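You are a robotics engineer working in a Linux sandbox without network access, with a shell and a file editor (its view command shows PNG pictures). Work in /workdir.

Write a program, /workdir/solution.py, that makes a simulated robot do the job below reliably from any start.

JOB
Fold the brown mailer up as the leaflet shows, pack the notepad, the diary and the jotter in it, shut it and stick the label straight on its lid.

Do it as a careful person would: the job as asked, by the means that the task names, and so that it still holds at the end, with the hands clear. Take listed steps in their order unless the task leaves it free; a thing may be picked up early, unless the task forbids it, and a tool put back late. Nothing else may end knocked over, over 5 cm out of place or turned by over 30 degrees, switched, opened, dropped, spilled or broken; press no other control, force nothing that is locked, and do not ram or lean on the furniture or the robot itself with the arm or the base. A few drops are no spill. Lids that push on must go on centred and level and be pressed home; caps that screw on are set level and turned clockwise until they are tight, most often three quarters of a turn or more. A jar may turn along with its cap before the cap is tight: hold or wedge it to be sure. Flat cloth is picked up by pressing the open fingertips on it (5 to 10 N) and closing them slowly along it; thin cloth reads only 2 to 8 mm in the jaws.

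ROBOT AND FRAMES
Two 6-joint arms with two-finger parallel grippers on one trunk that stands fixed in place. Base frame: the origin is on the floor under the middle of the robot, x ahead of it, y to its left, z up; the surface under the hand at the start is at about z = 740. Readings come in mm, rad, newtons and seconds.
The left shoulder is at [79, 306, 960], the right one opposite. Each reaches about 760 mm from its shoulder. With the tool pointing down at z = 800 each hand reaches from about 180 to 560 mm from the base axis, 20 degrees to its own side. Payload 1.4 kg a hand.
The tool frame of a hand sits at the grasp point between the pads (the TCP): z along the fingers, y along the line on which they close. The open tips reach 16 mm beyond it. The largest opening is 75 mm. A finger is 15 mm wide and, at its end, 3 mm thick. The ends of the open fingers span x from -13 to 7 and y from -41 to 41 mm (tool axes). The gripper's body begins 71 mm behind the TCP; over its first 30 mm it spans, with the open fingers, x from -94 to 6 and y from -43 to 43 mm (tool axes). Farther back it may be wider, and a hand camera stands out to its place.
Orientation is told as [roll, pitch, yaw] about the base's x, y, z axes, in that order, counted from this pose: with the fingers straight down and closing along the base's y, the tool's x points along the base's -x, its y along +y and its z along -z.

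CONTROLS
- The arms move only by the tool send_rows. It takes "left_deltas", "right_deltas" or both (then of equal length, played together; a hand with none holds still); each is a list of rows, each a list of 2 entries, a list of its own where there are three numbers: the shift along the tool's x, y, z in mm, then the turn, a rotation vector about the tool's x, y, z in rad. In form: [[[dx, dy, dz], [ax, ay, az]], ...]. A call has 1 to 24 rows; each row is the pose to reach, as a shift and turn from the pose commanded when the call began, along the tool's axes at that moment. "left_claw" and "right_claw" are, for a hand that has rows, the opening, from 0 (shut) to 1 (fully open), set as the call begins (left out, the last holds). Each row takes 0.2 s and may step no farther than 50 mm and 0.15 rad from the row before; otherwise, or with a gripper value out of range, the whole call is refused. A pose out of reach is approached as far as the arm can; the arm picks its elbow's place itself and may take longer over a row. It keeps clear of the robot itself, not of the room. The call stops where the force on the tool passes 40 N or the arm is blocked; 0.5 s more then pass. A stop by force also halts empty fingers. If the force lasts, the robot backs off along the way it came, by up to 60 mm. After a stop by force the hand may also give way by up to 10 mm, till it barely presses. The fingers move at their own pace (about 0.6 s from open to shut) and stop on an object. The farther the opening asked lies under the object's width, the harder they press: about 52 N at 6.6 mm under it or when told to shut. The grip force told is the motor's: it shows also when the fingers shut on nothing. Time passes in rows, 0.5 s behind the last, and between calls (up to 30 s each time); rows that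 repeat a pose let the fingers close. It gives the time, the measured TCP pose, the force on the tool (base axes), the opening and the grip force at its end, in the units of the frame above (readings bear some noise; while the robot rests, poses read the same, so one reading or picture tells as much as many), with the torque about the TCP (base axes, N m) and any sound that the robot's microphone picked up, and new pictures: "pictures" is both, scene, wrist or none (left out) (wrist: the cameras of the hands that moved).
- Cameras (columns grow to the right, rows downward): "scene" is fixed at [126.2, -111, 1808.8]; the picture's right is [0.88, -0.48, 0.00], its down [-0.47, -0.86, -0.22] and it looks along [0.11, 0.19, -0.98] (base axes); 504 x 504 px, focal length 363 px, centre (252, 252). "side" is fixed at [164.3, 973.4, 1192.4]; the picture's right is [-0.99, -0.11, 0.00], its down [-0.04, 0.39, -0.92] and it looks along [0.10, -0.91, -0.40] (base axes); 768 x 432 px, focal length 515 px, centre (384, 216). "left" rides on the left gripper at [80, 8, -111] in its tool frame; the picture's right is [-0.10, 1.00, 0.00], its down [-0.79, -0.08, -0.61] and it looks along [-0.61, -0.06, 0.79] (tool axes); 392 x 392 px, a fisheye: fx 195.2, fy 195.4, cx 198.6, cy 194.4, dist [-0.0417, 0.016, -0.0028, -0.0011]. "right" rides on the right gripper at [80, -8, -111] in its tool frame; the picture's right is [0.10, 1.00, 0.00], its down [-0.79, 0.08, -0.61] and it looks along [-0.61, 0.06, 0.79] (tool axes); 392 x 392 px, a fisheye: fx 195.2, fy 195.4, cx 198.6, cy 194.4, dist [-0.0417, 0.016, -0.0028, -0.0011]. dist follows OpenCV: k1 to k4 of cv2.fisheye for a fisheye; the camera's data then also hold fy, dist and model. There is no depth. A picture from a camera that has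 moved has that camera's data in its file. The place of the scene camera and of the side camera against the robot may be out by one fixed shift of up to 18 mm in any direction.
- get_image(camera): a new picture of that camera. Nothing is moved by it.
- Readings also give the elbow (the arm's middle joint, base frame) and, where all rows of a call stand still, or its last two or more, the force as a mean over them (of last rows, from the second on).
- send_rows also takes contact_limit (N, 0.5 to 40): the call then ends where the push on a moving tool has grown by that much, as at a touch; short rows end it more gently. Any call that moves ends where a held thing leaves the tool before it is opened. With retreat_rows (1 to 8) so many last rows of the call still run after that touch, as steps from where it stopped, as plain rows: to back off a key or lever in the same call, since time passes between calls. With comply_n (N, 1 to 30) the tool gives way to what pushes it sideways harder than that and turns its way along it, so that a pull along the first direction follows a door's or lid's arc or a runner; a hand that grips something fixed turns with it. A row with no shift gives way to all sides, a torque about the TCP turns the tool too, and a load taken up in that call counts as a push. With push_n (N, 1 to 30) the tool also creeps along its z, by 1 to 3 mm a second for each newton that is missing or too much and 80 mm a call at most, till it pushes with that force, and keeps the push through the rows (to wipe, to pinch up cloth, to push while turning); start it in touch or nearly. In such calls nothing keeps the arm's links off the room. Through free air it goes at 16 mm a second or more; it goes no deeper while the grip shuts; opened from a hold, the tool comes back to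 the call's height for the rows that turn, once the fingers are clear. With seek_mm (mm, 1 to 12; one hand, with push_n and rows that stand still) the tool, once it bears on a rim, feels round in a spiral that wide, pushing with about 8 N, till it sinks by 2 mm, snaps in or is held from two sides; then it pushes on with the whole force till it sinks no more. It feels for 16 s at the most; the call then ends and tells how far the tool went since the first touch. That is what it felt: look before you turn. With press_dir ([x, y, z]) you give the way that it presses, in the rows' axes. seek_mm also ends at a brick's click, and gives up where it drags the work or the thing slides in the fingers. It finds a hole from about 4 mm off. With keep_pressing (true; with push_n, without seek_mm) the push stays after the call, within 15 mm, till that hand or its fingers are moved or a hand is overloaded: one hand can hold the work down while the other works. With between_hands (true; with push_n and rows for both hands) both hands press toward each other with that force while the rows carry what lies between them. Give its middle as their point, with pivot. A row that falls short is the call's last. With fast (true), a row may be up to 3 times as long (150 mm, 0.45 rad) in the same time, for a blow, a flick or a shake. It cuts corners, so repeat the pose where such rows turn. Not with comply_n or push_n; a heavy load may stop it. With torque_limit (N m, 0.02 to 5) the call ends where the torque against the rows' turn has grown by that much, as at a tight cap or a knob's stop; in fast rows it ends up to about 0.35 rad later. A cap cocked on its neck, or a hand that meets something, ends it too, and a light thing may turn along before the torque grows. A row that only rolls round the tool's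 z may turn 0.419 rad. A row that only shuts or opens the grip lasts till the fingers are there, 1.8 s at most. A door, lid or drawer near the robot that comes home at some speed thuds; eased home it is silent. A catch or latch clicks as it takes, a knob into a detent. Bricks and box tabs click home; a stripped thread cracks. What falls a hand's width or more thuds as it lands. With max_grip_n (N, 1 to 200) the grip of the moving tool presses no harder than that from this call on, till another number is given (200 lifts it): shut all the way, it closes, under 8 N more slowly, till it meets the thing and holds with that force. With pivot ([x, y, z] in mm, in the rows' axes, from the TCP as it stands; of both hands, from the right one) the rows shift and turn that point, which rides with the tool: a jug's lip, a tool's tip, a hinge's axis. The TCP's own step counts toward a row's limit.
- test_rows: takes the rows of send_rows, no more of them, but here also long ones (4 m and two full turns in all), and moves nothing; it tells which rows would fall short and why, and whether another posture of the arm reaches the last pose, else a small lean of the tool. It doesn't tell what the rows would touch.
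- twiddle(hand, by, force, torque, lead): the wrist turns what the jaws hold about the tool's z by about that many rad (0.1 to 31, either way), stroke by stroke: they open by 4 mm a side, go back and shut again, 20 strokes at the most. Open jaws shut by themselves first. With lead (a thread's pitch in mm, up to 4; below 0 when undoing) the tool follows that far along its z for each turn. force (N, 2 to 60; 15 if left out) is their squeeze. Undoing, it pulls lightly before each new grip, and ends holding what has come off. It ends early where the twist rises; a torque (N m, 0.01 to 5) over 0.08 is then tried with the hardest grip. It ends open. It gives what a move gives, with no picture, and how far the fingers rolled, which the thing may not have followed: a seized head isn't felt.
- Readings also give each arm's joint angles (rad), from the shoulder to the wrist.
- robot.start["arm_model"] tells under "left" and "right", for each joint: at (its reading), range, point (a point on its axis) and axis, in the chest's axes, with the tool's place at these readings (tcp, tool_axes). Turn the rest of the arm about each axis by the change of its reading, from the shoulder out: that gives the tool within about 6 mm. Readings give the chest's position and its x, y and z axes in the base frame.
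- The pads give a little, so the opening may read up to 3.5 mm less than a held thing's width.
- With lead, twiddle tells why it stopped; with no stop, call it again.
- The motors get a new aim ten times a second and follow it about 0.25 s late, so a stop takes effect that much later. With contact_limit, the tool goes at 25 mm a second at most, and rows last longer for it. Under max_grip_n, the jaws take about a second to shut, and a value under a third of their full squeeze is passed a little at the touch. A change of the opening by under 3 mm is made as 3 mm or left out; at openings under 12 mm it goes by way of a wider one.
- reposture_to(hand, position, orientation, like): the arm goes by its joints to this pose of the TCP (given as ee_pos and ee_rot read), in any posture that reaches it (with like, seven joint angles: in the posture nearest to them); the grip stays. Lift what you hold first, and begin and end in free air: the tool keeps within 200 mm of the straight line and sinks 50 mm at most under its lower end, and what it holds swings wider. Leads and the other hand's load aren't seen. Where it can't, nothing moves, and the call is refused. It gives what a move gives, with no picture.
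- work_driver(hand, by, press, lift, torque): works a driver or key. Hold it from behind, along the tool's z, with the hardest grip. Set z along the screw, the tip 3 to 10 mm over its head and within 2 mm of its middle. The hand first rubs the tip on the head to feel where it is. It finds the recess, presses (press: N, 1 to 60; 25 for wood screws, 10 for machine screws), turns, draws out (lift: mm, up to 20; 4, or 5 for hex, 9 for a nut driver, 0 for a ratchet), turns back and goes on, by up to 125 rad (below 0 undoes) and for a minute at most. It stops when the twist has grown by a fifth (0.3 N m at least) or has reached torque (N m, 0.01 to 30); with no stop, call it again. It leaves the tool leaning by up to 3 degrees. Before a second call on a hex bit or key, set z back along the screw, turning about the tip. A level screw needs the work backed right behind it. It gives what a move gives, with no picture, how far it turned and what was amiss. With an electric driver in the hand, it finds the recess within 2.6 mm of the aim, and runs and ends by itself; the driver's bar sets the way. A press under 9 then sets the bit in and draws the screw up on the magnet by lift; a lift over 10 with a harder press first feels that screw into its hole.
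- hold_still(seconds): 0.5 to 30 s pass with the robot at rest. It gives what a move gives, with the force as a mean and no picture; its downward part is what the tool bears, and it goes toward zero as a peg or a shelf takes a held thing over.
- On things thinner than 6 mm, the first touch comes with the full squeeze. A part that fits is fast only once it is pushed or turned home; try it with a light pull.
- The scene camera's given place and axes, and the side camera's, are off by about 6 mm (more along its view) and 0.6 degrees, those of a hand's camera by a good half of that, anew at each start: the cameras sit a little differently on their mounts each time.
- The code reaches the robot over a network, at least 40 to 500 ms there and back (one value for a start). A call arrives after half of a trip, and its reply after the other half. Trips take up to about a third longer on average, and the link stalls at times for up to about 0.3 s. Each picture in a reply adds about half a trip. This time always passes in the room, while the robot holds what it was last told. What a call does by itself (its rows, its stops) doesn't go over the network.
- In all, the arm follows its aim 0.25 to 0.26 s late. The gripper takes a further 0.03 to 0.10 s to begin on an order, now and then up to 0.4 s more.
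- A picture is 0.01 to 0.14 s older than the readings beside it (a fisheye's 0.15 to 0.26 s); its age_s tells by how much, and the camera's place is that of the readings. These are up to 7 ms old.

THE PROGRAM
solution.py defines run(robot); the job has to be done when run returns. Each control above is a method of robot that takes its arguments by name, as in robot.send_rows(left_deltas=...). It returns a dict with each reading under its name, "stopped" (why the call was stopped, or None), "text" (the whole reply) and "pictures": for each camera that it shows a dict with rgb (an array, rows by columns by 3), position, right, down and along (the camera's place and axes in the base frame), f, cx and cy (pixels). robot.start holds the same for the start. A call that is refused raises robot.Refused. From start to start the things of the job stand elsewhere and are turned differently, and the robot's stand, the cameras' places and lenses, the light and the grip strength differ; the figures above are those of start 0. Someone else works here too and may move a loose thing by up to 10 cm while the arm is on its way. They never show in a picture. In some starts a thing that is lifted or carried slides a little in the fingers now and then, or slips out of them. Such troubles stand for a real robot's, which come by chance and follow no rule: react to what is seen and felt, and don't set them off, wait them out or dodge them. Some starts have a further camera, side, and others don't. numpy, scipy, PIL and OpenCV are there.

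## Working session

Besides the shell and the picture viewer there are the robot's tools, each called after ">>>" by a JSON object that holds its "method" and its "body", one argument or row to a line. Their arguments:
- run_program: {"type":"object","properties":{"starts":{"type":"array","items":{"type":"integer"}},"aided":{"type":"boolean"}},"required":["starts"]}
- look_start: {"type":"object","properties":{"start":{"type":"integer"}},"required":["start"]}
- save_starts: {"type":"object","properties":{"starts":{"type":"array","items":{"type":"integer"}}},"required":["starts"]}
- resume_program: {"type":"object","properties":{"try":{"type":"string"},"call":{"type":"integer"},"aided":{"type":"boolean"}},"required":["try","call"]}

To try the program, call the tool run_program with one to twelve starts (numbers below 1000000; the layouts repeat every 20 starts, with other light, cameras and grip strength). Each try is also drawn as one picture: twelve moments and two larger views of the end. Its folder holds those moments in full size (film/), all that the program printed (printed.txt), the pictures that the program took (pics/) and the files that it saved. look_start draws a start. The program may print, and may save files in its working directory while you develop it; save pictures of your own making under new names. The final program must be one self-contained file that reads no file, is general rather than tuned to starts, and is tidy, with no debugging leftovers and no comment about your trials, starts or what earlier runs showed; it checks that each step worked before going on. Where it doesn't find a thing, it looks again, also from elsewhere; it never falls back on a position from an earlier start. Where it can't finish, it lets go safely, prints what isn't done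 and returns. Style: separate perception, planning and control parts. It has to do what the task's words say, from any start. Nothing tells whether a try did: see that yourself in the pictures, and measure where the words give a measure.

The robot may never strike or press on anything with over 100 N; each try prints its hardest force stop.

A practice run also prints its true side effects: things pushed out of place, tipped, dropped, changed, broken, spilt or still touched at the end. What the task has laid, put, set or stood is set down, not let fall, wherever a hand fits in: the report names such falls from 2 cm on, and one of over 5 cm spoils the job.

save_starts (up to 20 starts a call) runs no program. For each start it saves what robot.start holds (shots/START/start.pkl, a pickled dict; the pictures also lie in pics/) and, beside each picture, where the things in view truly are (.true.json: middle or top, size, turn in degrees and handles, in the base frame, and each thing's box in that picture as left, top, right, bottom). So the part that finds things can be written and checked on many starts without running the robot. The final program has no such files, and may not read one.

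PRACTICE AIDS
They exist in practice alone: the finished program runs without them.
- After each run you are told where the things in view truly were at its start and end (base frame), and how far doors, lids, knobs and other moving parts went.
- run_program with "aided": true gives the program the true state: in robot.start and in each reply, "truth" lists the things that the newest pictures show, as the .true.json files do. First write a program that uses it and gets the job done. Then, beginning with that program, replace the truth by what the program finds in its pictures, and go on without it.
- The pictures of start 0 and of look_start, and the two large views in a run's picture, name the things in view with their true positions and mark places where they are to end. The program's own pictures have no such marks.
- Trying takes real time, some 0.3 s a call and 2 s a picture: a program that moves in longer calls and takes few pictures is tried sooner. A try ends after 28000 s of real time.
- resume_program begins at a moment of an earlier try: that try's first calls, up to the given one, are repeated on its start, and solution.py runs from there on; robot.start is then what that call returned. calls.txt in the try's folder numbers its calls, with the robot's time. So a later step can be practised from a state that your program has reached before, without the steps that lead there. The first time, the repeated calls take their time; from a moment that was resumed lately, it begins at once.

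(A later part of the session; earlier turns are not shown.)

```bash
cd /workdir; cat src/c_vision.py src/d_scene.py
```

```text
# =============================================================================
# Perception
# =============================================================================

TABLE_TINT = vec(-0.41, 0.04)       # log(red / green) and log(green / blue) of the teal table top


def tints(rgb):
    red, green, blue = np.moveaxis(rgb, -1, 0)
    return np.log(red / green), np.log(green / blue)


def white_balance(rgb):
    """The gains that take a camera's colour cast out, found from the table top."""
    warm, yellow = tints(np.asarray(rgb, np.float32)[::2, ::2] + 2.0)
    table = (np.abs(warm - TABLE_TINT[0]) < 0.2) & (np.abs(yellow - TABLE_TINT[1]) < 0.15)
    if table.sum() < 500:
        return np.ones(3, np.float32)
    return np.exp(vec(TABLE_TINT[0] - np.median(warm[table]), 0, np.median(yellow[table]) - TABLE_TINT[1]), dtype=np.float32)


class Picture:
    """A camera's picture with its lens, its pose (as given, and as calibrated) and its colour classes."""

    def __init__(self, name, data, gains):
        self.name = name
        self.rgb = np.asarray(data["rgb"])
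        axes = np.column_stack([data["right"], data["down"], data["along"]])
        self.given = self.pose = Pose(data["position"], Rotation.from_matrix(axes).as_matrix())
        self.focal = vec(data["f"], data.get("fy", data["f"]))
        self.centre = vec(data["cx"], data["cy"]) - 0.5
        self.dist = np.array(data["dist"], float) if data.get("model") == "fisheye" else None
        self.smooth = (cv2.GaussianBlur(self.rgb.astype(np.float32), (0, 0), 0.6) + 2.0) * gains
        self.light = self.smooth.mean(2)
        self.warm, self.yellow = warm, yellow = tints(self.smooth)
        teal = warm < np.interp(self.light, (50, 100), (-0.17, -0.07))
        self.table = teal & (warm > -0.8) & (yellow > -0.2) & (yellow < 0.2) & (self.light > 22)
        self.card = (warm > 0.11) & (warm + yellow > 0.33) & (yellow > 0.15) & (self.light > 25)
        self.evidence = cv2.resize(self.card.astype(np.float32) - self.table, None, fx=0.5, fy=0.5,
                                   interpolation=cv2.INTER_AREA)

    def project(self, points, pose=None):
        """The pixels of base-frame points."""
        pose = pose or self.pose
        local = (np.asarray(points, float) - pose.p) @ pose.R
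        if self.dist is None:
            return self.centre + self.focal * local[..., :2] / np.maximum(local[..., 2:], 1.0)
        radius = np.hypot(local[..., 0], local[..., 1]) + 1e-9
        angle = np.arctan2(radius, local[..., 2])
        return self.centre + self.focal * local[..., :2] * (self._bent(np.minimum(angle, 1.7)) / radius)[..., None]

    def _bent(self, angle):
        k, t = self.dist, angle * angle
        return angle * (1 + t * (k[0] + t * (k[1] + t * (k[2] + t * k[3]))))

    def inside(self, pixels):
        height, width = self.light.shape
        ok = ((pixels >= 2) & (pixels <= (width - 3, height - 3))).all(-1)
        if self.dist is not None:
            ok &= np.linalg.norm(pixels - self.centre, axis=-1) < 192
        return ok

    @staticmethod
    def sample(layer, pixels):
        """A layer's values at a two-dimensional array of pixels."""
        return cv2.remap(layer.astype(np.float32, copy=False), np.asarray(pixels, np.float32), None, cv2.INTER_LINEAR)

    def at(self, layer, points):
        """A layer's values at a two-dimensional array of base-frame points; zero outside the picture."""
        pixels = self.project(points)
        return self.sample(layer, pixels) * self.inside(pixels)


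class Shape:
    """The mailer's panels and edge samples, placed by a pose and crease angles."""

    def __init__(self, spacing=5.0):
        self.samples = {name: outline_samples(panel[3], spacing) for name, panel in PANELS.items()}
        self.rims = {}
        for name, panel in PANELS.items():
            corners = np.array(panel[3], float)
            sides = zip(corners, np.roll(corners, -1, 0))
            self.rims[name] = np.vstack([np.linspace(a, b, 1 + int(np.linalg.norm(b - a) / 20), endpoint=False)
                                         for a, b in sides])
        self.cuts = np.cumsum([len(rim) for rim in self.rims.values()])[:-1]

    def edges(self, pose, folds):
        """Edge points on both faces, and the edge's direction there."""
        faces, along = [], []
        for name, place in panel_poses(folds, pose).items():
            points, normals = self.samples[name]
            under = points @ place.R[:, :2].T + place.p
            faces.append(np.stack([under, under + CARD * place.R[:, 2]], 1))
            along.append(normals[:, ::-1] * (-1, 1) @ place.R[:, :2].T)
        return np.concatenate(faces), np.concatenate(along)

    def outlines(self, pose, folds, depth=CARD / 2):
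        return np.vstack([self.rims[name] @ place.R[:, :2].T + place((0, 0, depth))
                          for name, place in panel_poses(folds, pose).items()])

    def mask(self, picture, camera, outlines, scale):
        """The silhouette of outlines, drawn `scale` times finer than the picture."""
        mask = np.zeros((np.array(picture.light.shape) * scale).astype(int), np.uint8)
        for outline in outlines:
            pixels = np.clip((picture.project(outline, camera) + 0.5) * scale - 0.5, -4000, 4000)
            for rim in np.split(np.round(pixels * 8).astype(np.int32), self.cuts):
                cv2.fillPoly(mask, [rim], 1, shift=3)
        return mask

    def overlap(self, pictures, cameras, pose, folds):
        """How many more card pixels than table pixels the mailer would cover."""
        outlines = [self.outlines(pose, folds)]
        return 4 * sum(p.evidence[self.mask(p, c, outlines, 0.5) > 0].sum() for p, c in zip(pictures, cameras))


SHAPE = Shape()


def silhouette(picture, camera, pose, folds):
    """Edge samples on the mailer's outline: (index, face), pixel, outward normal in the picture."""
    faces, along = SHAPE.edges(pose, folds)
    pixels = picture.project(faces, camera)
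    tangent = picture.project(faces[:, 0] + along, camera) - pixels[:, 0]
    tangent /= np.linalg.norm(tangent, axis=1, keepdims=True) + 1e-9
    normal = tangent[:, ::-1] * (1, -1)
    mask = SHAPE.mask(picture, camera, [SHAPE.outlines(pose, folds, z) for z in (0, CARD / 2, CARD)], 2)
    found = []
    for sign in (1, -1):
        face = (sign * np.einsum("nfk,nk->nf", pixels, normal)).argmax(1)
        pixel = pixels[np.arange(len(face)), face]
        ok = picture.inside(pixel)
        for reach in (1.5, 3.0):
            probe = np.round((pixel + sign * reach * normal + 0.5) * 2 - 0.5).astype(int)
            probe = np.clip(probe, 0, np.array(mask.shape[::-1]) - 1)
            ok &= mask[probe[:, 1], probe[:, 0]] == 0
        found.append((np.flatnonzero(ok), face[ok], pixel[ok], sign * normal[ok]))
    return [np.concatenate(part) for part in zip(*found)]


def card_edges(picture, pixels, normals, reach):
    """How far along each normal the nearest step from card to table lies (nan: none)."""
    steps = np.arange(-reach - 3, reach + 3.01, 0.5)
    line = pixels[:, None] + steps[:, None] * normals[:, None]
    seen = picture.inside(line)
    card = (picture.sample(picture.card, line) > 0.5) & seen
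    table = (picture.sample(picture.table, line) > 0.5) & seen
    colour = picture.sample(picture.smooth, line)
    level = colour[..., 0] - colour[..., 1] - 0.04 * colour[..., 1]
    k = np.arange(6, len(steps) - 6)
    middle = (level[:, k - 4] + level[:, k + 5]) / 2
    crossing = (level[:, k] >= middle) & (level[:, k + 1] < middle) & card[:, k - 5] & table[:, k + 6]
    offset = steps[k] + 0.5 * (level[:, k] - middle) / np.maximum(level[:, k] - level[:, k + 1], 1e-6)
    offset = np.where(crossing, offset, np.inf)
    best = offset[np.arange(len(offset)), np.abs(offset).argmin(1)]
    return np.where(np.isfinite(best), best, np.nan)


def fit_edges(pictures, state, sigmas, reaches, start=None):
    """Fit parameters so that the mailer's drawn outline lies on its edges in the pictures.

    state(x) gives (camera poses, the mailer's pose, crease angles); the prior on x is zero
    with these sigmas.  Returns x, its covariance and the share of the outline that was matched.
    """
    sigmas = np.asarray(sigmas, float)
    x = np.zeros(len(sigmas)) if start is None else np.array(start, float)
    for reach in reaches:
        cameras, pose, folds = state(x)
        matches, drawn = [], 0
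        for picture, camera in zip(pictures, cameras):
            index, face, pixel, normal = silhouette(picture, camera, pose, folds)
            offset = card_edges(picture, pixel, normal, reach) if len(index) else np.zeros(0)
            ok = np.isfinite(offset)
            matches.append((index[ok], face[ok], pixel[ok] + offset[ok, None] * normal[ok], normal[ok]))
            drawn += len(index)

        def residuals(y):
            cams, place, angles = state(y)
            faces = SHAPE.edges(place, angles)[0]
            return np.concatenate([np.einsum("nk,nk->n", p.project(faces[i, f], c) - target, n)
                                   for p, c, (i, f, target, n) in zip(pictures, cams, matches)])

        r = residuals(x)
        nudges = np.diag(sigmas * 1e-3)
        J = np.column_stack([(residuals(x + d) - r) * 1e3 for d in nudges])
        step, scale = np.zeros(len(x)), max(0.6, reach / 4)
        for _ in range(8):
            weight = 0.5 / scale ** 2 / (1 + ((r + J @ step) / scale) ** 2) ** 2
            H = J.T @ (J * weight[:, None]) + np.eye(len(x))
            step = -np.linalg.solve(H, J.T @ (weight * r) + x / sigmas)
        x = x + step * sigmas
    matched = np.sum(np.abs(r + J @ step) < 1.2)
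    return x, np.linalg.inv(H) * np.outer(sigmas, sigmas), matched, drawn


def table_grid(step, x_range=(100, 860), y_range=(-660, 700), z=TABLE_Z):
    xs, ys = np.arange(*x_range, step), np.arange(*y_range, step)
    X, Y = np.meshgrid(xs, ys, indexing="ij")
    return np.stack([X, Y, np.full(X.shape, z)], -1).astype(float)


def find_blank(pictures):
    """The flat blank's rough pose: where its outline best covers card and is ringed by table."""
    step, half = 4.0, 80
    grid = table_grid(step, (-150, 900), (-700, 700))
    evidence = sum(p.at(p.card.astype(np.float32) - p.table, grid) for p in pictures).astype(np.float32)
    best = (-np.inf, None)
    for yaw in np.arange(-60, 60.1, 2.0):
        stencil = np.zeros((2 * half + 1,) * 2, np.uint8)
        for _, _, _, outline in PANELS.values():
            cells = np.array(outline) @ rz(yaw)[:2, :2].T / step + half
            cv2.fillPoly(stencil, [np.round(cells[:, ::-1] * 8).astype(np.int32)], 1, shift=3)
        ringed = 2.0 * stencil - cv2.dilate(stencil, np.ones((13, 13), np.uint8))
        score = cv2.matchTemplate(evidence, ringed.astype(np.float32), cv2.TM_CCORR) / stencil.sum()
        i, j = np.unravel_index(score.argmax(), score.shape)
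        if score[i, j] > best[0]:
            best = (score[i, j], on_table(*grid[i + half, j + half, :2], yaw))
    return best[1] if best[0] > 0.4 else None


def locate_camera(picture, camera, mailer):
    """A camera's pose in the flat blank's frame, with its covariance; None if too little is seen."""
    def state(x):
        return [Pose(camera.p + x[:3], rot(np.radians(x[3:])) @ camera.R)], mailer, {}

    x, covariance, matched, drawn = fit_edges([picture], state, [15] * 3 + [4] * 3, [24, 16, 10, 6, 3, 2, 2])
    if matched < max(90, 0.4 * drawn):
        return None
    return mailer.inv() @ state(x)[0][0], covariance + np.diag([0.15] * 3 + [0.004] * 3)


class Calibration:
    """Finds the arms' errors, the fixed cameras' poses and the blank's pose from views of the flat blank."""

    FIXED_SIGMA = vec(11, 11, 12, 0.6, 0.6, 0.6)

    def __init__(self, models, mailer):
        self.models, self.mailer = models, mailer
        self.views, self.fixed = [], {}

    def joints(self, picture):
        """The joint readings at which a hand camera's picture was taken."""
        model = self.models[picture.name]
        return model.solve(picture.given @ model.mount.inv(), model.at)[0]

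    def camera(self, picture):
        if picture.name in self.models:
            return self.models[picture.name].camera(self.joints(picture))
        return self.fixed.get(picture.name, picture.given)

    def add(self, pictures):
        for picture in pictures:
            found = locate_camera(picture, self.camera(picture), self.mailer)
            if found:
                q = self.joints(picture) if picture.name in self.models else None
                torque = None if q is None else self.models[picture.name].gravity_torque(q)
                self.views.append((picture.name, picture.given, q, torque, found[0], np.linalg.cholesky(found[1])))
        if self.views:
            self._solve()

    def _solve(self):
        count = len(ArmModel.ERROR_MEAN)

        def errors(x, hand):
            first = 3 + count * HANDS.index(hand)
            return ArmModel.ERROR_MEAN + ArmModel.ERROR_SIGMA * x[first:first + count]

        def residuals(x):
            mailer, out = on_table(*x[:3]), [x[3:]]
            for name, given, q, torque, local, root in self.views:
                seen = mailer @ local
                expected = given if q is None else self.models[name].camera(q, errors(x, name), torque)
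                miss = np.r_[expected.p - seen.p, np.degrees(rotvec(expected.R @ seen.R.T))]
                miss = miss / self.FIXED_SIGMA if q is None else np.linalg.solve(root, miss)
                out.append(miss / (1 + miss @ miss / 25) ** 0.25)
            return np.concatenate(out)

        x = np.r_[self.mailer.p[:2], self.mailer.yaw, np.concatenate(
            [(self.models[h].errors - ArmModel.ERROR_MEAN) / ArmModel.ERROR_SIGMA for h in HANDS])]
        x = least_squares(residuals, x, method="lm", xtol=1e-4, ftol=1e-4).x
        self.mailer = on_table(*x[:3])
        for hand in HANDS:
            self.models[hand].errors = errors(x, hand)
        self.fixed = {name: self.mailer @ local for name, _, q, _, local, _ in self.views if q is None}


def track(pictures, cameras, play, box, angles, ranges, travel):
    """The mailer's pose and angles (its creases and its "tilt"), starting from what they are thought to be.

    play: how far each camera may be from its pose (mm); ranges: the angles that may have changed much, each
    with its lowest and highest value; travel: how far the mailer may have slid (mm).  Also gives the share
    of the outline in view that was matched.
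    """
    def overlap(place, values):
        return SHAPE.overlap(pictures, cameras, tipped(place, values.get("tilt", 0.0)), values)

    def best(options, costs):
        return options[int(np.argmax([overlap(*option) - cost for option, cost in zip(options, costs)]))]

    expected = dict(angles)
    for step in (8.0, 4.0):
        for name, (low, high) in ranges.items():
            values = np.r_[angles[name], np.arange(low, high, step) if step > 4 else angles[name] + vec(-8, -4, 4, 8)]
            box, angles = best([(box, {**angles, name: v}) for v in values], np.abs(values - expected[name]))
        for axis in np.diag([1, 1, 0.3]):
            shifts = np.linspace(-1, 1, 9) * travel * step / 8
            box, angles = best([(box @ Pose(d * axis * (1, 1, 0), rz(d * axis[2])), angles) for d in shifts],
                               4 * np.abs(shifts))

    names = [name for name, angle in angles.items() if angle or name in ranges]
    sigmas = np.r_[6, 6, 2, [6 if name in ranges else 3 for name in names], np.outer(play, [1] * 3 + [0.2] * 3).ravel()]

    def fitted(x):
        return box @ Pose((x[0], x[1], 0), rz(x[2])), {**angles, **{n: angles[n] + a for n, a in zip(names, x[3:])}}

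    def state(x):
        place, values = fitted(x)
        moved = [c @ nudge(d) for c, d in zip(cameras, x[3 + len(names):].reshape(-1, 6))]
        return moved, tipped(place, values.get("tilt", 0.0)), values

    x, _, matched, drawn = fit_edges(pictures, state, sigmas, [8, 5, 3, 2])
    return *fitted(x), matched / max(drawn, 1)


# ---- Books, label and free table ---------------------------------------------

BOOKS = ("notepad", "diary", "jotter")
BOOK = vec(90, 56, 16)
LABEL = vec(90, 62)
FEEDER = vec(118, 120, 75)
FEEDER_OFFSET = 39.0                # from the label's middle to the feeder's, along the label


def cover(picture, book):
    """Where a picture has the colour of this book's cover."""
    warm, yellow = picture.warm, picture.yellow
    return (picture.light > 20) & {"notepad": (warm < -0.25) & (yellow < -0.22) & (warm + 2 * yellow < -1.0),
                                   "diary": (warm > 0.1) & (yellow < -0.25),
                                   "jotter": (warm < -0.15) & (yellow > 0.16)}[book]


def find_book(pictures, book):
    """The pose of a book's top face, x along it; None unless all of it is seen."""
    step = 2.0
    grid = table_grid(step, (120, 780), (-150, 720), TABLE_Z + BOOK[2])
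    votes = sum(p.at(np.where(cover(p, book), 1.0, -1.0 * (p.table | p.card)), grid) * steepness(p, grid) ** 6
                for p in pictures)
    usual = cv2.blur(votes.clip(0), (21, 21)).max()
    mask = cv2.morphologyEx((votes > max(0.3 * usual, 1e-3)).astype(np.uint8), cv2.MORPH_CLOSE, np.ones((7, 7), np.uint8))
    mask = cv2.morphologyEx(mask, cv2.MORPH_OPEN, np.ones((3, 3), np.uint8))
    contours = cv2.findContours(mask, cv2.RETR_EXTERNAL, cv2.CHAIN_APPROX_NONE)[0]
    if not contours:
        return None
    (j, i), sides, angle = cv2.minAreaRect(max(contours, key=cv2.contourArea))
    if np.abs(np.sort(sides)[::-1] * step + step - BOOK[:2]).max() > 16:
        return None
    return Pose(grid[0, 0] + (i * step, j * step, 0), rz(90 * (sides[0] > sides[1]) - angle))


def steepness(picture, grid):
    """1 where a camera looks straight down on a point, 0 where it sees it from the side."""
    ray = picture.pose.p - grid
    return ray[..., 2].clip(0) / np.linalg.norm(ray, axis=-1)


def paleness(picture):
    """From -1 for black to 1 for white paper, and 0 for coloured things."""
    usual = np.median(picture.light[picture.table]) if picture.table.any() else 100.0
    grey = np.hypot(picture.warm, picture.yellow) < np.where(picture.light > usual, 0.17, 0.45)
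    return np.clip((picture.light / usual - 1.1) * 2.2, -1, 1) * (grey & ~picture.table)


def find_label(pictures):
    """The label's pose on its black feeder, x pointing away from the overhanging end; None if not seen."""
    step, half = 3.0, 40
    grid = table_grid(step, (60, 820), (-720, 20), TABLE_Z + FEEDER[2])
    weights = [steepness(p, grid) ** 4 * p.inside(p.project(grid)) for p in pictures]
    evidence = sum(w * p.at(paleness(p), grid) for p, w in zip(pictures, weights)) / (sum(weights) + 0.02)
    cells = np.stack(np.meshgrid(*[np.arange(-half, half + 1) * step] * 2, indexing="ij"), -1)
    best = (0.0, None)
    for yaw in np.arange(-60, 60.1, 3.0):
        local = cells @ rz(yaw)[:2, :2]
        paper = (np.abs(local) < LABEL / 2).all(-1)
        black = (np.abs(local - (FEEDER_OFFSET, 0)) < FEEDER[:2] / 2).all(-1) & ~paper
        light, dark = (cv2.matchTemplate(evidence.astype(np.float32), (m / m.sum()).astype(np.float32), cv2.TM_CCORR)
                       for m in (paper, black))
        score = np.sqrt(light.clip(0) * (-dark).clip(0))
        i, j = np.unravel_index(score.argmax(), score.shape)
        if score[i, j] > best[0]:
            best = (score[i, j], Pose(grid[i + half, j + half], rz(yaw)))
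    return best[1] if best[0] > 0.2 else None


def fit_rectangle(pictures, layers, pose, size):
    """Move a rectangle in its plane until the layers drop most sharply at its rim; also gives that drop."""
    points, normals = outline_samples(rectangle(size), 2.0)

    def placed(x):
        return pose @ Pose((x[0], x[1], 0), rz(x[2]))

    def drop(x, band):
        rings = laid(placed(x), points + band * vec(-1, -0.5, 0.5, 1)[:, None, None] * normals)
        return np.mean([vec(0.5, 0.5, -0.5, -0.5) @ p.at(layer, rings).mean(1) for p, layer in zip(pictures, layers)])

    x = np.zeros(3)
    for band in (8.0, 4.0, 2.0):
        simplex = x + np.vstack([np.zeros(3), np.eye(3) * band / 2])
        x = minimize(lambda y: -drop(y, band), x, method="Nelder-Mead",
                     options={"initial_simplex": simplex, "xatol": 0.05, "fatol": 1e-4}).x
    return placed(x), drop(x, 4.0)


class FreeTable:
    """How far each place is from the table's edge and from anything but the blank and the books."""

    STEP = 4.0

    def __init__(self, pictures, outlines):
        grid = table_grid(self.STEP)
        self.origin = grid[0, 0, :2]
        free = (sum(p.at(p.table, grid) * (steepness(p, grid) > 0.3) for p in pictures) > 0.9).astype(np.uint8)
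        for outline in outlines:
            cv2.fillPoly(free, [self._cells(outline)[:, ::-1].astype(np.int32)], 1)
        free = cv2.morphologyEx(np.pad(free, 4), cv2.MORPH_CLOSE, np.ones((7, 7), np.uint8))
        self.distance = self.STEP * (ndimage.distance_transform_edt(free) - ndimage.distance_transform_edt(1 - free))[4:-4, 4:-4]

    def _cells(self, points):
        return np.round((points[..., :2] - self.origin) / self.STEP).astype(int)

    def room(self, points):
        cells = np.clip(self._cells(points), 0, np.array(self.distance.shape) - 1)
        return self.distance[cells[..., 0], cells[..., 1]]
```

```bash
cd /workdir; cat solution.py; echo -------; cat runs/103_start15/solution.py; echo ------; cat runs/099_start15/solution.py; echo -----; cat runs/100_start15/solution.py; echo -----; cat runs/101_start15/solution.py; echo ----; cat runs/097_start15/solution.py
```

```text
import sys; sys.path.insert(0,'/workdir'); from harness import *
@guard
def run(robot):
    job,rec=setup(robot); rig=job.rig; self=job; t0=time.process_time()
    self.box = on_table(340, 0, 0)
    rig.move({h: self.aim(h, (-20, 330, 200)) for h in HANDS}, rest=1, claws=dict.fromkeys(HANDS, 0))
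    first=[rig.picture(c) for c in sorted(rig.cameras)]
    blank = find_blank([p for p in first if p.name!='side']); print('blank',blank.p,blank.yaw)
    self.calibration = cal = Calibration({h: rig[h].model for h in HANDS}, blank)
    print([cal.add(p) for p in first if p.name not in HANDS])
    self.box = on_table(np.clip(blank.p[0],330,370), 0.6 * blank.p[1], 0)
    P=list(first)
    for i,view in enumerate((((0, 150, 130), (0, 0, 0)), ((-20, 130, 110), (-70, 0, 35)), ((70, 130, 110), (-25, 25, 20)),
                 ((10, 130, 100), (30, 0, 40)), ((-30, 170, 110), (-50, -10, 5)), ((30, 100, 100), (0, 10, 15)),
                 ((20, 100, 40), (-45, 15, 25)), ((0, 90, 35), (0, 0, 10)))):
        if i==6: self.box=on_table(np.clip(blank.p[0],330,370), blank.p[1], 0)
        rig.move({h: self.aim(h, *view) for h in HANDS}, rest=1)
        P+=[rig.picture(h) for h in HANDS]; print([cal.add(p) for p in P[-2:]],end='')
    print([cal.add(p) for p in first if p.name in HANDS])
    P.append(rig.picture('scene'))
    self.box=cal.mailer; align(job); ck(job,'survey'); print('cpu',time.process_time()-t0)
-------
import sys; sys.path.insert(0,'/workdir'); from harness import *
L,R='left','right'
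@guard
def run(robot):
    job,rec=setup(robot,('102_start15','survey')); rig=job.rig; NOTE['on']=False
    align(job); job.folds={}
    rig.move({h:job.aim(h,(0,110,80),(0,0,10)) for h in HANDS})
    goal=on_table(350,-10,4)
    for i in range(2):
        job.drag(goal); show(job,'dragged'); job.locate()
    ck(job,'drag')
    rig.move({R:job.aim(R,(165,50,50),(0,10,20)),L:job.aim(L,(180,160,50),(0,5,15),point=OUTER_PAD)},claws={L:75,R:0})
    job.hold(R,(165,50,3),(0,10,20))
    print(job.pry(L,(180,146,0),(0,1,0),48.5,(0,5,15),OUTER_PAD,9,2,55))
    job.lift_off([R],60); job.locate(); ck(job,'wing')
    job.raise_back_wall(L); job.locate(); ck(job,'raised')
    job.tip_back(L)
    job.raise_front_wall(R,on_table(388,0,6)); ck(job,'carried')
    rig.move({R:job.aim(R,(-59,60,34),(-90,0,20),(0,0,-2),frame=job.wall('front',60))})
    job.let_go(R); job.locate()
    job.overfold_front_wall(L)
    rig.move({L:job.aim(L,(-100,90,100),(20,0,15))}); job.locate(); ck(job,'front')
    job.fold_ear(L,'front'); job.locate(); job.fold_ear(L,'back'); job.locate(); ck(job,'lears')
    job.take_front_wall(L); job.lift_off([R],90); rig.move({R:job.aim(R,(-40,200,130),(20,5,20))}); job.locate(); ck(job,'pinch')
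    job.fold_ear(R,'front'); job.locate(); job.fold_ear(R,'back'); job.locate(); ck(job,'rears')
    job.raise_side(R); job.locate(); ck(job,'flap')
    job.hold_floor(R); job.let_go(L); rig.move({L:job.aim(L,(-30,180,170),(-45,10,40))}); job.locate()
    job.take_lid(L); job.lift_off([R],120); job.behind_flap(R); job.locate(); ck(job,'lid')
    print('click',job.roll_side(R,job.folds['right outer'],5)); job.let_go(L,50,110); job.locate(); ck(job,'right')
    job.under_flap(L,on_table(400,0,-3)); print('click',job.roll_side(L,30)); job.let_go(L,30,80); job.locate(); ck(job,'box')
------
import sys
sys.path.insert(0,'/workdir')
from harness import *
def lt(job,tag,cams=('side','right')):
    rec=job.rig.robot; rec.tag='_'+tag; T={}
    for c in cams:
        for t in rec.get_image(camera=c)['truth']: T[t['name']]=t
    rec.tag=''; show(job,tag,['right']); print('    ',{k:v for k,v in T.get('label',{}).items() if k not in('name','box')})
@guard
def run(robot):
    job,rec=setup(robot,('097','shut')); rig=job.rig
    A=job.aim; here=job.here; L,R='left','right'
    lab=Pose((510,-257,815),rz(-14)); psi,tilt=0,50
    def at(x,z,w=0,frame=lab): return Aim(frame((x,0,z)),frame.R@rz(psi)@hand_axes(90,tilt,0),point=TIP+(0,w/2,0))
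    print(at(0,0).R[:,1])
    rig.move({L:A(L,(-30,200,200),(0,0,20)),R:[A(R,(-20,150,200),(-90,20,10)),at(-70,60,40)]},claws={R:40})
    rig.move({R:[at(-58,-16,40)]},speed=100); rig.move({R:[at(-31,-16,40)]},speed=60,rest=1); lt(job,'under')
    rig.move({R:[at(-30,-4,16)]},claws={R:16},rest=2,max_grip_n=30); lt(job,'half')
    rig.move({R:[at(-29,2,0)]},claws={R:0},rest=4); lt(job,'shut')
    rig.move({R:[at(-32,20),at(-45,70)]},speed=60,rest=1); lt(job,'up')
    ck(job,'label')
    top=job.box@Pose((0,-20,60))
    rig.move({R:[at(-29,75,0,top)]},speed=120,rest=1); lt(job,'over')
    ck(job,'over')
-----
import sys
sys.path.insert(0,'/workdir')
from harness import *
def lt(job,tag,cams=('side','left')):
    rec=job.rig.robot; rec.tag='_'+tag; T={}
    for c in cams:
        for t in rec.get_image(camera=c)['truth']: T[t['name']]=t
    rec.tag=''; show(job,tag); l=T.get('label'); print('    ',l and (job.box.inv()(l['centre']),l['yaw']+90-job.box.yaw,{k:v for k,v in l.items() if k not in('name','box','centre','yaw','size')}))
@guard
def run(robot):
    job,rec=setup(robot,('099','over')); rig=job.rig
    A=job.aim; here=job.here; L,R='left','right'
    psi,tilt=0,50
    top=job.box@Pose((0,-20,60))
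    def at(x,z,w=0,frame=top): return Aim(frame((x,0,z)),frame.R@rz(psi)@hand_axes(90,tilt,0),point=TIP+(0,w/2,0))
    turn=(-30,0,35)
    rig.move({L:A(L,(20,60,110),turn),R:at(-9,64)},claws={L:0},rest=1); lt(job,'above')
    rig.move({R:[at(-9,52),at(-14,40)]},speed=40,rest=1); lt(job,'touch')
    rig.move({R:[at(-22,25),at(-28,12),at(-30,7)]},speed=40,rest=1); lt(job,'laid')
    rig.move({L:A(L,(20,-20,100),turn)}); job.hold(L,(20,-20,60),turn,8); lt(job,'held')
    rig.move({R:at(-30,6,14)},claws={R:14},rest=2); lt(job,'open')
    rig.move({R:[at(-45,6,14),at(-70,10,14)]},speed=30,rest=1); lt(job,'out')
    rig.move({R:[at(-70,80,14),A(R,(-20,150,200),(-90,20,10))]})
    job.lift_off([L],60); lt(job,'free'); ck(job,'free')
-----
import sys
sys.path.insert(0,'/workdir')
from harness import *
NAMES=('notepad','diary','jotter')
def bt(job,tag,cams=('side','left')):
    rec=job.rig.robot; rec.tag='_'+tag; T={}
    for c in cams:
        for t in rec.get_image(camera=c)['truth']: T[t['name']]=t
    rec.tag=''; show(job,tag,['left']); print('    ',[(n,job.box.inv()(T[n]['centre']).round().tolist(),round(wrap(T[n]['yaw']-job.box.yaw-90,180)),T[n]['tilt']) for n in NAMES if n in T])
    return T
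@guard
def run(robot):
    job,rec=setup(robot,('086','near')); rig=job.rig
    A=job.aim; here=job.here; L,R='left','right'
    job.locate(); show(job)
    rig.move({R:A(R,(-20,200,200),(0,0,20)),L:A(L,(0,300,200),(0,0,0))})
    T=bt(job,'look',('scene','left'))
    for k,n in enumerate(NAMES):
        t=T[n]; yaw=wrap(t['yaw']+30,180)-30; b=20 if n=='diary' else 0
        Rp=rz(yaw)@hand_axes(0,b,0); pt=TIP-(5,0,0)
        def over(z): return Aim((*t['centre'][:2],740+z),Rp,point=pt)
        def inbox(z,f=8,force=(0,0,0),v=0): return Aim(job.box((4-(z-6)*np.tan(np.radians(f))*(z>45),v,z)),job.box.R@ry(-f)@rz(-90)@hand_axes(0,b,0),force,point=pt)
        rig.move({L:[over(120),over(24)]},claws={L:75}); rig.move({L:over(4)},speed=30,rest=1)
        rig.grip(L,0,4,max_grip_n=45); bt(job,f'grip{k}',('left',))
        rig.move({L:[over(90),inbox(85,v=170),inbox(80)]},rest=1); bt(job,f'over{k}')
        rig.move({L:[inbox(25+16*k)]},speed=80); rig.move({L:[inbox(9+16*k),inbox(8+16*k,force=(0,0,-2))]},speed=25,rest=1); bt(job,f'down{k}')
        rig.grip(L,63,2); rig.move({L:[inbox(12+16*k),inbox(90)]},speed=80); rig.move({L:inbox(110,v=170)}); bt(job,f'out{k}')
    job.locate(); ck(job,'packed')
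----
import sys
sys.path.insert(0,'/workdir')
from harness import *
@guard
def run(robot):
    job,rec=setup(robot,('092',264)); rig=job.rig
    A=job.aim; here=job.here; L,R='left','right'
    job.shut_lid(R); job.let_go(L,0,60); job.locate(); ck(job,'shut'); rec.hold_still(seconds=10); job.locate()
```

```bash
cd /workdir; cat clr.py; echo ----; cat tl.py; echo ----; cat t32.py; echo ---; cat t8.py; echo ---; cat t42.py; cat mont.py
```

```text
"""offline clearance + reach check"""
from ik import job
from lib import *
np.set_printoptions(precision=0,suppress=True,linewidth=200)
OUT=[(5,16),(-9,16),(-20,0),(-40,-20),(-65,-40),(-94,-55),(-94,-71),(5,-71)]
def grid(poly,step):
    p=np.array(poly,np.float32); e=outline_samples(poly,step)[0]
    g=[(a,b) for a in np.arange(p[:,0].min(),p[:,0].max(),step*2) for b in np.arange(p[:,1].min(),p[:,1].max(),step*2) if cv2.pointPolygonTest(p,(float(a),float(b)),False)>0]
    return np.vstack([e,p]+([g] if g else []))
FG=grid(OUT,3)
def cyl(a,b,r):
    a,b=np.array(a,float),np.array(b,float); d=unit(b-a); e=unit(np.cross(d,(.3,.5,.81))); f=np.cross(d,e)
    return np.array([a+(b-a)*s+r*(np.cos(t)*e+np.sin(t)*f) for s in np.linspace(0,1,max(2,int(np.linalg.norm(b-a)/8))) for t in np.linspace(0,6.28,20)])
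def boxp(x,y,z): return np.array([(a,b,c) for a in np.linspace(*x,12) for b in np.linspace(*y,10) for c in np.linspace(*z,3)])
def parts(h,q,w):
    m=job.rig[h].model; T=m.true(q); t0,pts,ax=m.chain(q); C=T@t0.inv(); o={}
    th=np.interp(FG[:,1],(-71,-62,16),(6,25,3))
    for n,s in (('f+',1),('f-',-1)):
        P=np.vstack([np.c_[FG[:,0],s*(w/2+k*th),FG[:,1]] for k in (0,.5,1)]); o[n]=T(P[P[:,2]<4]); o['tip'+n[1]]=T(P[P[:,2]>=4])
    o['plate']=T(boxp((-94,6),(-43,43),(-88,-71))); o['motor']=T(cyl((-46,0,-88),(-46,0,-190),29))
    o['cam']=T(np.vstack([boxp((68,103),(-18+8*SIDE[h],18+8*SIDE[h]),(-136,-100)),cyl((0,0,-105),(80,0,-120),10)]))
    c=T((-46,0,-164)); a=C.R@ax[4]*SIDE[h]
    o['j5']=cyl(c,c+100*a,28); o['fore']=cyl(C(pts[3]),C(pts[2]),32)
    return o
PG={n:grid(p[3],2.5) for n,p in PANELS.items()}
from scipy.spatial import cKDTree
def world(box,folds):
    P=panel_poses(folds); return {n:cKDTree((box@P[n])(np.c_[g,np.full(len(g),1.5)])) for n,g in PG.items()}
def ab(n): return n if ' ' not in n else n[0].upper()+''.join(w[0] for w in n.split()[1:])
Q={}
def check(tag,h,aim,w=0,folds={},lim=10,other=None,box=None):
    m=job.rig[h].model; q,miss=m.solve(aim.pose,Q.get(h,job.rig[h].q),m.true,.02)
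    if miss>3:
        q2,m2=m.solve(aim.pose,job.rig[h].q,m.true,.02)
        if m2<miss: q,miss=q2,m2
    Q[h]=q; mar=np.degrees(np.minimum(q-m.low,m.high-q)); o=parts(h,q,w); W=world(box or job.box,folds); out=[]
    for n,P in o.items():
        if not n.startswith('tip'):
            d={k:t.query(P,distance_upper_bound=40)[0].min()-1.5 for k,t in W.items()}
            out+=[f'{n}/{ab(k)}:{v:.0f}' for k,v in d.items() if v<lim]
            if P[:,2].min()-740<lim-4: out.append(f'{n}/table:{P[:,2].min()-740:.0f}')
        e=np.linalg.norm(np.maximum(np.c_[P[:,0]-165,P[:,2]-860,800-P[:,2]],0),axis=1).min()
        if e<25: out.append(f'{n}/PLATE:{e:.0f}')
    if other is not None:
        d=cKDTree(np.vstack(list(other.values()))).query(np.vstack(list(o.values())))[0].min()
        if d<60: out.append(f'OTHER:{d:.0f}')
    print(tag,h[0],'MISS %.0f'%miss if miss>1 else '',f'J{mar.argmin()+1}:{mar.min():.0f}',' '.join(out))
    return o
def cmd(h,aim):
    m=job.rig[h].model; q=m.solve(aim.pose,Q.get(h,job.rig[h].q),m.true,.02)[0]; j=q+m.give(q,aim); P=m.told(j)
    return f'      cmd cam {P((85,8*SIDE[h],-118))-(0,0,740)} tip {P(TIP)-aim.place} margin {np.degrees(np.minimum(j-m.low,m.high-j)).min():.0f}'
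def env(o,h):
    P=job.box.inv()(np.vstack(list(o.values())))*(1,SIDE[h],1); P=P[P[:,2]<82]
    return f'      env v<{P[:,1].max():.0f} u {P[:,0].min():.0f}..{P[:,0].max():.0f}' if len(P) else ''
----
import json,glob,pickle,numpy as np,cv2
def truth(s):
    T={}
    for f in glob.glob(f'/workdir/shots/{s}/pics/*.true.json'):
        for t in json.load(open(f))['things']: T[t['name']]=t
    return T
def start(s): return pickle.load(open(f'/workdir/shots/{s}/start.pkl','rb'))
def proj(c,P):
    P=np.asarray(P,float)-np.array(c['position'])
    x,y,z=P@np.array(c['right']),P@np.array(c['down']),P@np.array(c['along'])
    if c.get('model')=='fisheye':
        r=np.hypot(x,y)+1e-9; th=np.arctan2(r,z); k=c['dist']; t2=th*th
        d=th*(1+t2*(k[0]+t2*(k[1]+t2*(k[2]+t2*k[3]))))
        return np.stack([c['cx']+c['f']*d*x/r,c['cy']+c['fy']*d*y/r],-1)
    return np.stack([c['cx']+c['f']*x/z,c['cy']+c['f']*y/z],-1)
def rect(c,ctr,a,ur,vr,z,k=2):
    u=np.arange(ur[1],ur[0],-1/k); v=np.arange(vr[1],vr[0],-1/k)
    V,U=np.meshgrid(v,u)
    P=np.stack([ctr[0]+U*np.cos(a)-V*np.sin(a),ctr[1]+U*np.sin(a)+V*np.cos(a),0*U+z],-1)
    p=proj(c,P).astype(np.float32)
    return cv2.remap(c['rgb'],p[...,0]-.5,p[...,1]-.5,cv2.INTER_CUBIC)
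def save(n,im): cv2.imwrite('/workdir/v/'+n+'.png',im[...,::-1])
def mpose(T):
    import lib
    m=T['brown mailer']; a=m['yaw']+90
    P=lib.panel_poses({}); 
    H={'left inner wall':(0,222.4),'right inner wall':(0,-222.4),'left front ear':(-82.7,152),'right front ear':(-82.7,-152),'left back ear':(82.7,152),'right back ear':(82.7,-152)}
    A=[(0,0)]; B=[m['centre'][:2]]
    for n,h in H.items():
        if 'brown mailer '+n in T: A.append(h); B.append(T['brown mailer '+n]['handles'][0][:2])
    A=np.array(A,float);B=np.array(B,float)
    if len(A)>2:
        a0=A-A.mean(0); b0=B-B.mean(0); a=np.degrees(np.arctan2((a0[:,0]*b0[:,1]-a0[:,1]*b0[:,0]).sum(),(a0*b0).sum()))
    c=B.mean(0)-lib.rz(a)[:2,:2]@A.mean(0)
    return lib.on_table(*c,a)
def overlay(pic,cam,pose,folds,k=2,all=False):
    import lib
    im=cv2.resize(pic.rgb,None,fx=k,fy=k,interpolation=cv2.INTER_CUBIC)
    px=pic.project(lib.SHAPE.edges(pose,folds)[0][:,1],cam) if all else lib.silhouette(pic,cam,pose,folds)[2]
    for p in px:
        if np.abs(p).max()<3000: cv2.circle(im,tuple(np.round((p+.5)*k-.5).astype(int).tolist()),1,(255,0,255),-1)
    return im
----
from t31 import *
def axes(sw,tilt,flip): return ry(-tilt)@rx(sw)@hand_axes(90*flip,0,0)
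SW=(-45,-30,-15,0,15,30,45)
def row(frame,x,fe):
    out=[]
    for tilt in (30,40,50):
        row=''
        for flip in (1,-1):
            for sw in SW:
                r=test(frame((x,0,0)),frame.R@axes(sw,tilt,flip))
                row+='.' if r is None else 'j' if r[0]<5 else 'p' if r[1]<8 else 'f' if fe and feed(r[2],frame)<1 else 'O'
            row+=' '
        out.append(row)
    return '| '.join(out)
for s in sorted(range(20),key=lambda s:truth(s)['label']['centre'][0]):
    l=truth(s)['label']; lab=Pose(l['centre'],rz(l['yaw']+90))
    print('%2d'%s,l['centre'][:2],'%4d'%(l['yaw']+90),row(lab,-33,1))
for bx in ((350,0,0),(400,0,0),(450,0,0),(400,80,0),(400,160,0),(380,0,30),(380,80,30),(380,80,60)):
    print('%22s'%str(bx),row(Pose((bx[0],bx[1]-20,805),rz(bx[2])),-30,0))
---
from lib import *
import tl
ims=[]
for s in range(20):
    st=tl.start(s); T=tl.truth(s); p=Picture('scene',st['pictures']['scene'])
    g=table_grid(4,(60,860),(-620,660))[::-1,::-1]
    im=np.clip(p.sample(p.rgb,p.project(g)),0,255).astype(np.uint8).copy()
    px=lambda P:np.round(np.stack([(656-P[...,1])/4,(856-P[...,0])/4],-1)).astype(np.int32)
    M=tl.mpose(T)
    for n,(_,_,_,o) in PANELS.items(): cv2.polylines(im,[px(M(np.c_[o,np.zeros(len(o))]))],1,(255,255,0))
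    R=lambda a,b:np.array([(-a,-b,0),(a,-b,0),(a,b,0),(-a,b,0)])/2
    for n in ('notepad','diary','jotter'):
        if n in T: cv2.polylines(im,[px(on_table(*T[n]['centre'][:2],T[n]['yaw'])(R(90,56)))],1,(255,0,255))
    if 'label' in T:
        L=on_table(*T['label']['centre'][:2],T['label']['yaw']+90); cv2.polylines(im,[px(L(R(118,120)+(39,0,0)))],1,(255,0,0))
    cv2.putText(im,str(s),(2,14),0,.5,(0,255,255),1); cv2.drawMarker(im,tuple(px(vec(370,0,0)).tolist()),(0,255,255),0,9)
    ims.append(im)
tl.save('a',np.vstack([np.hstack(ims[i:i+4]) for i in range(0,20,4)]))
---
from harness import *
import tl,re
ims=[]
def load(s):
    d=f'runs/104_start{s}'; n,job=pickle.load(open(d+'/ck_survey.pkl','rb')); P=[]
    for f in sorted(glob.glob(d+'/pics/p*.pkl')):
        k,c=re.search(r'p(\d+)_(\w+)\.pkl',f).groups()
        if c=='side' or int(k)>30: continue
        p=Picture(c,pickle.load(open(f,'rb'))['pic'],job.rig.gains[c]); p.pose=job.calibration.camera(p); P.append(p)
    return job,P
if __name__=='__main__':
  for s in (2,3,10,18):
    job,P=load(s); grid=table_grid(2,(120,780),(-150,720),756); book='jotter'
    votes = sum(p.at(2.0 * cover(p, book) - (p.table & ~cover(p, book)), grid) * nearness(p, grid) for p in P if p.name!='right')
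    im=np.dstack([np.clip(128+votes*60,0,255)]*3).astype(np.uint8)[::-1,::-1]; p=[p for p in P if p.name=='left'][0]; a=p.rgb.copy(); b=a.copy(); b[cover(p,book)]=(255,0,0)
    ims.append(np.vstack([cv2.resize(im,(392,297)),a,b]))
  tl.save('a',np.hstack(ims))
import sys,cv2,glob,os,numpy as np
# mont.py run cols height item[:x0,y0,x1,y1] ...   item = glob in runs/<run>*/pics (or a path); writes v/a.png
run,cols,H=sys.argv[1],int(sys.argv[2]),int(sys.argv[3]); ims=[]
if os.path.exists('/workdir/v/a.png'): os.remove('/workdir/v/a.png')
for a in sys.argv[4:]:
    f,*c=a.split(':')
    for f in sorted(glob.glob(f) if '/' in f else glob.glob(f'/workdir/runs/{run}*/pics/{f}.png')):
        im=cv2.imread(f)
        if c: x0,y0,x1,y1=map(int,c[0].split(',')); im=im[y0:y1,x0:x1]
        im=(255*(im/255.)**.8).astype(np.uint8)
        im=cv2.resize(im,(int(im.shape[1]*H/im.shape[0]),H),interpolation=cv2.INTER_CUBIC if H>im.shape[0] else cv2.INTER_AREA)
        cv2.putText(im,f.split('/')[-1][:-4],(3,14),0,.5,(0,255,255),1); ims.append(im)
rows=[np.hstack(ims[i:i+cols]) for i in range(0,len(ims),cols)]; W=max(r.shape[1] for r in rows)
cv2.imwrite('/workdir/v/a.png',np.vstack([np.pad(r,((0,0),(0,W-r.shape[1]),(0,0))) for r in rows]))
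```

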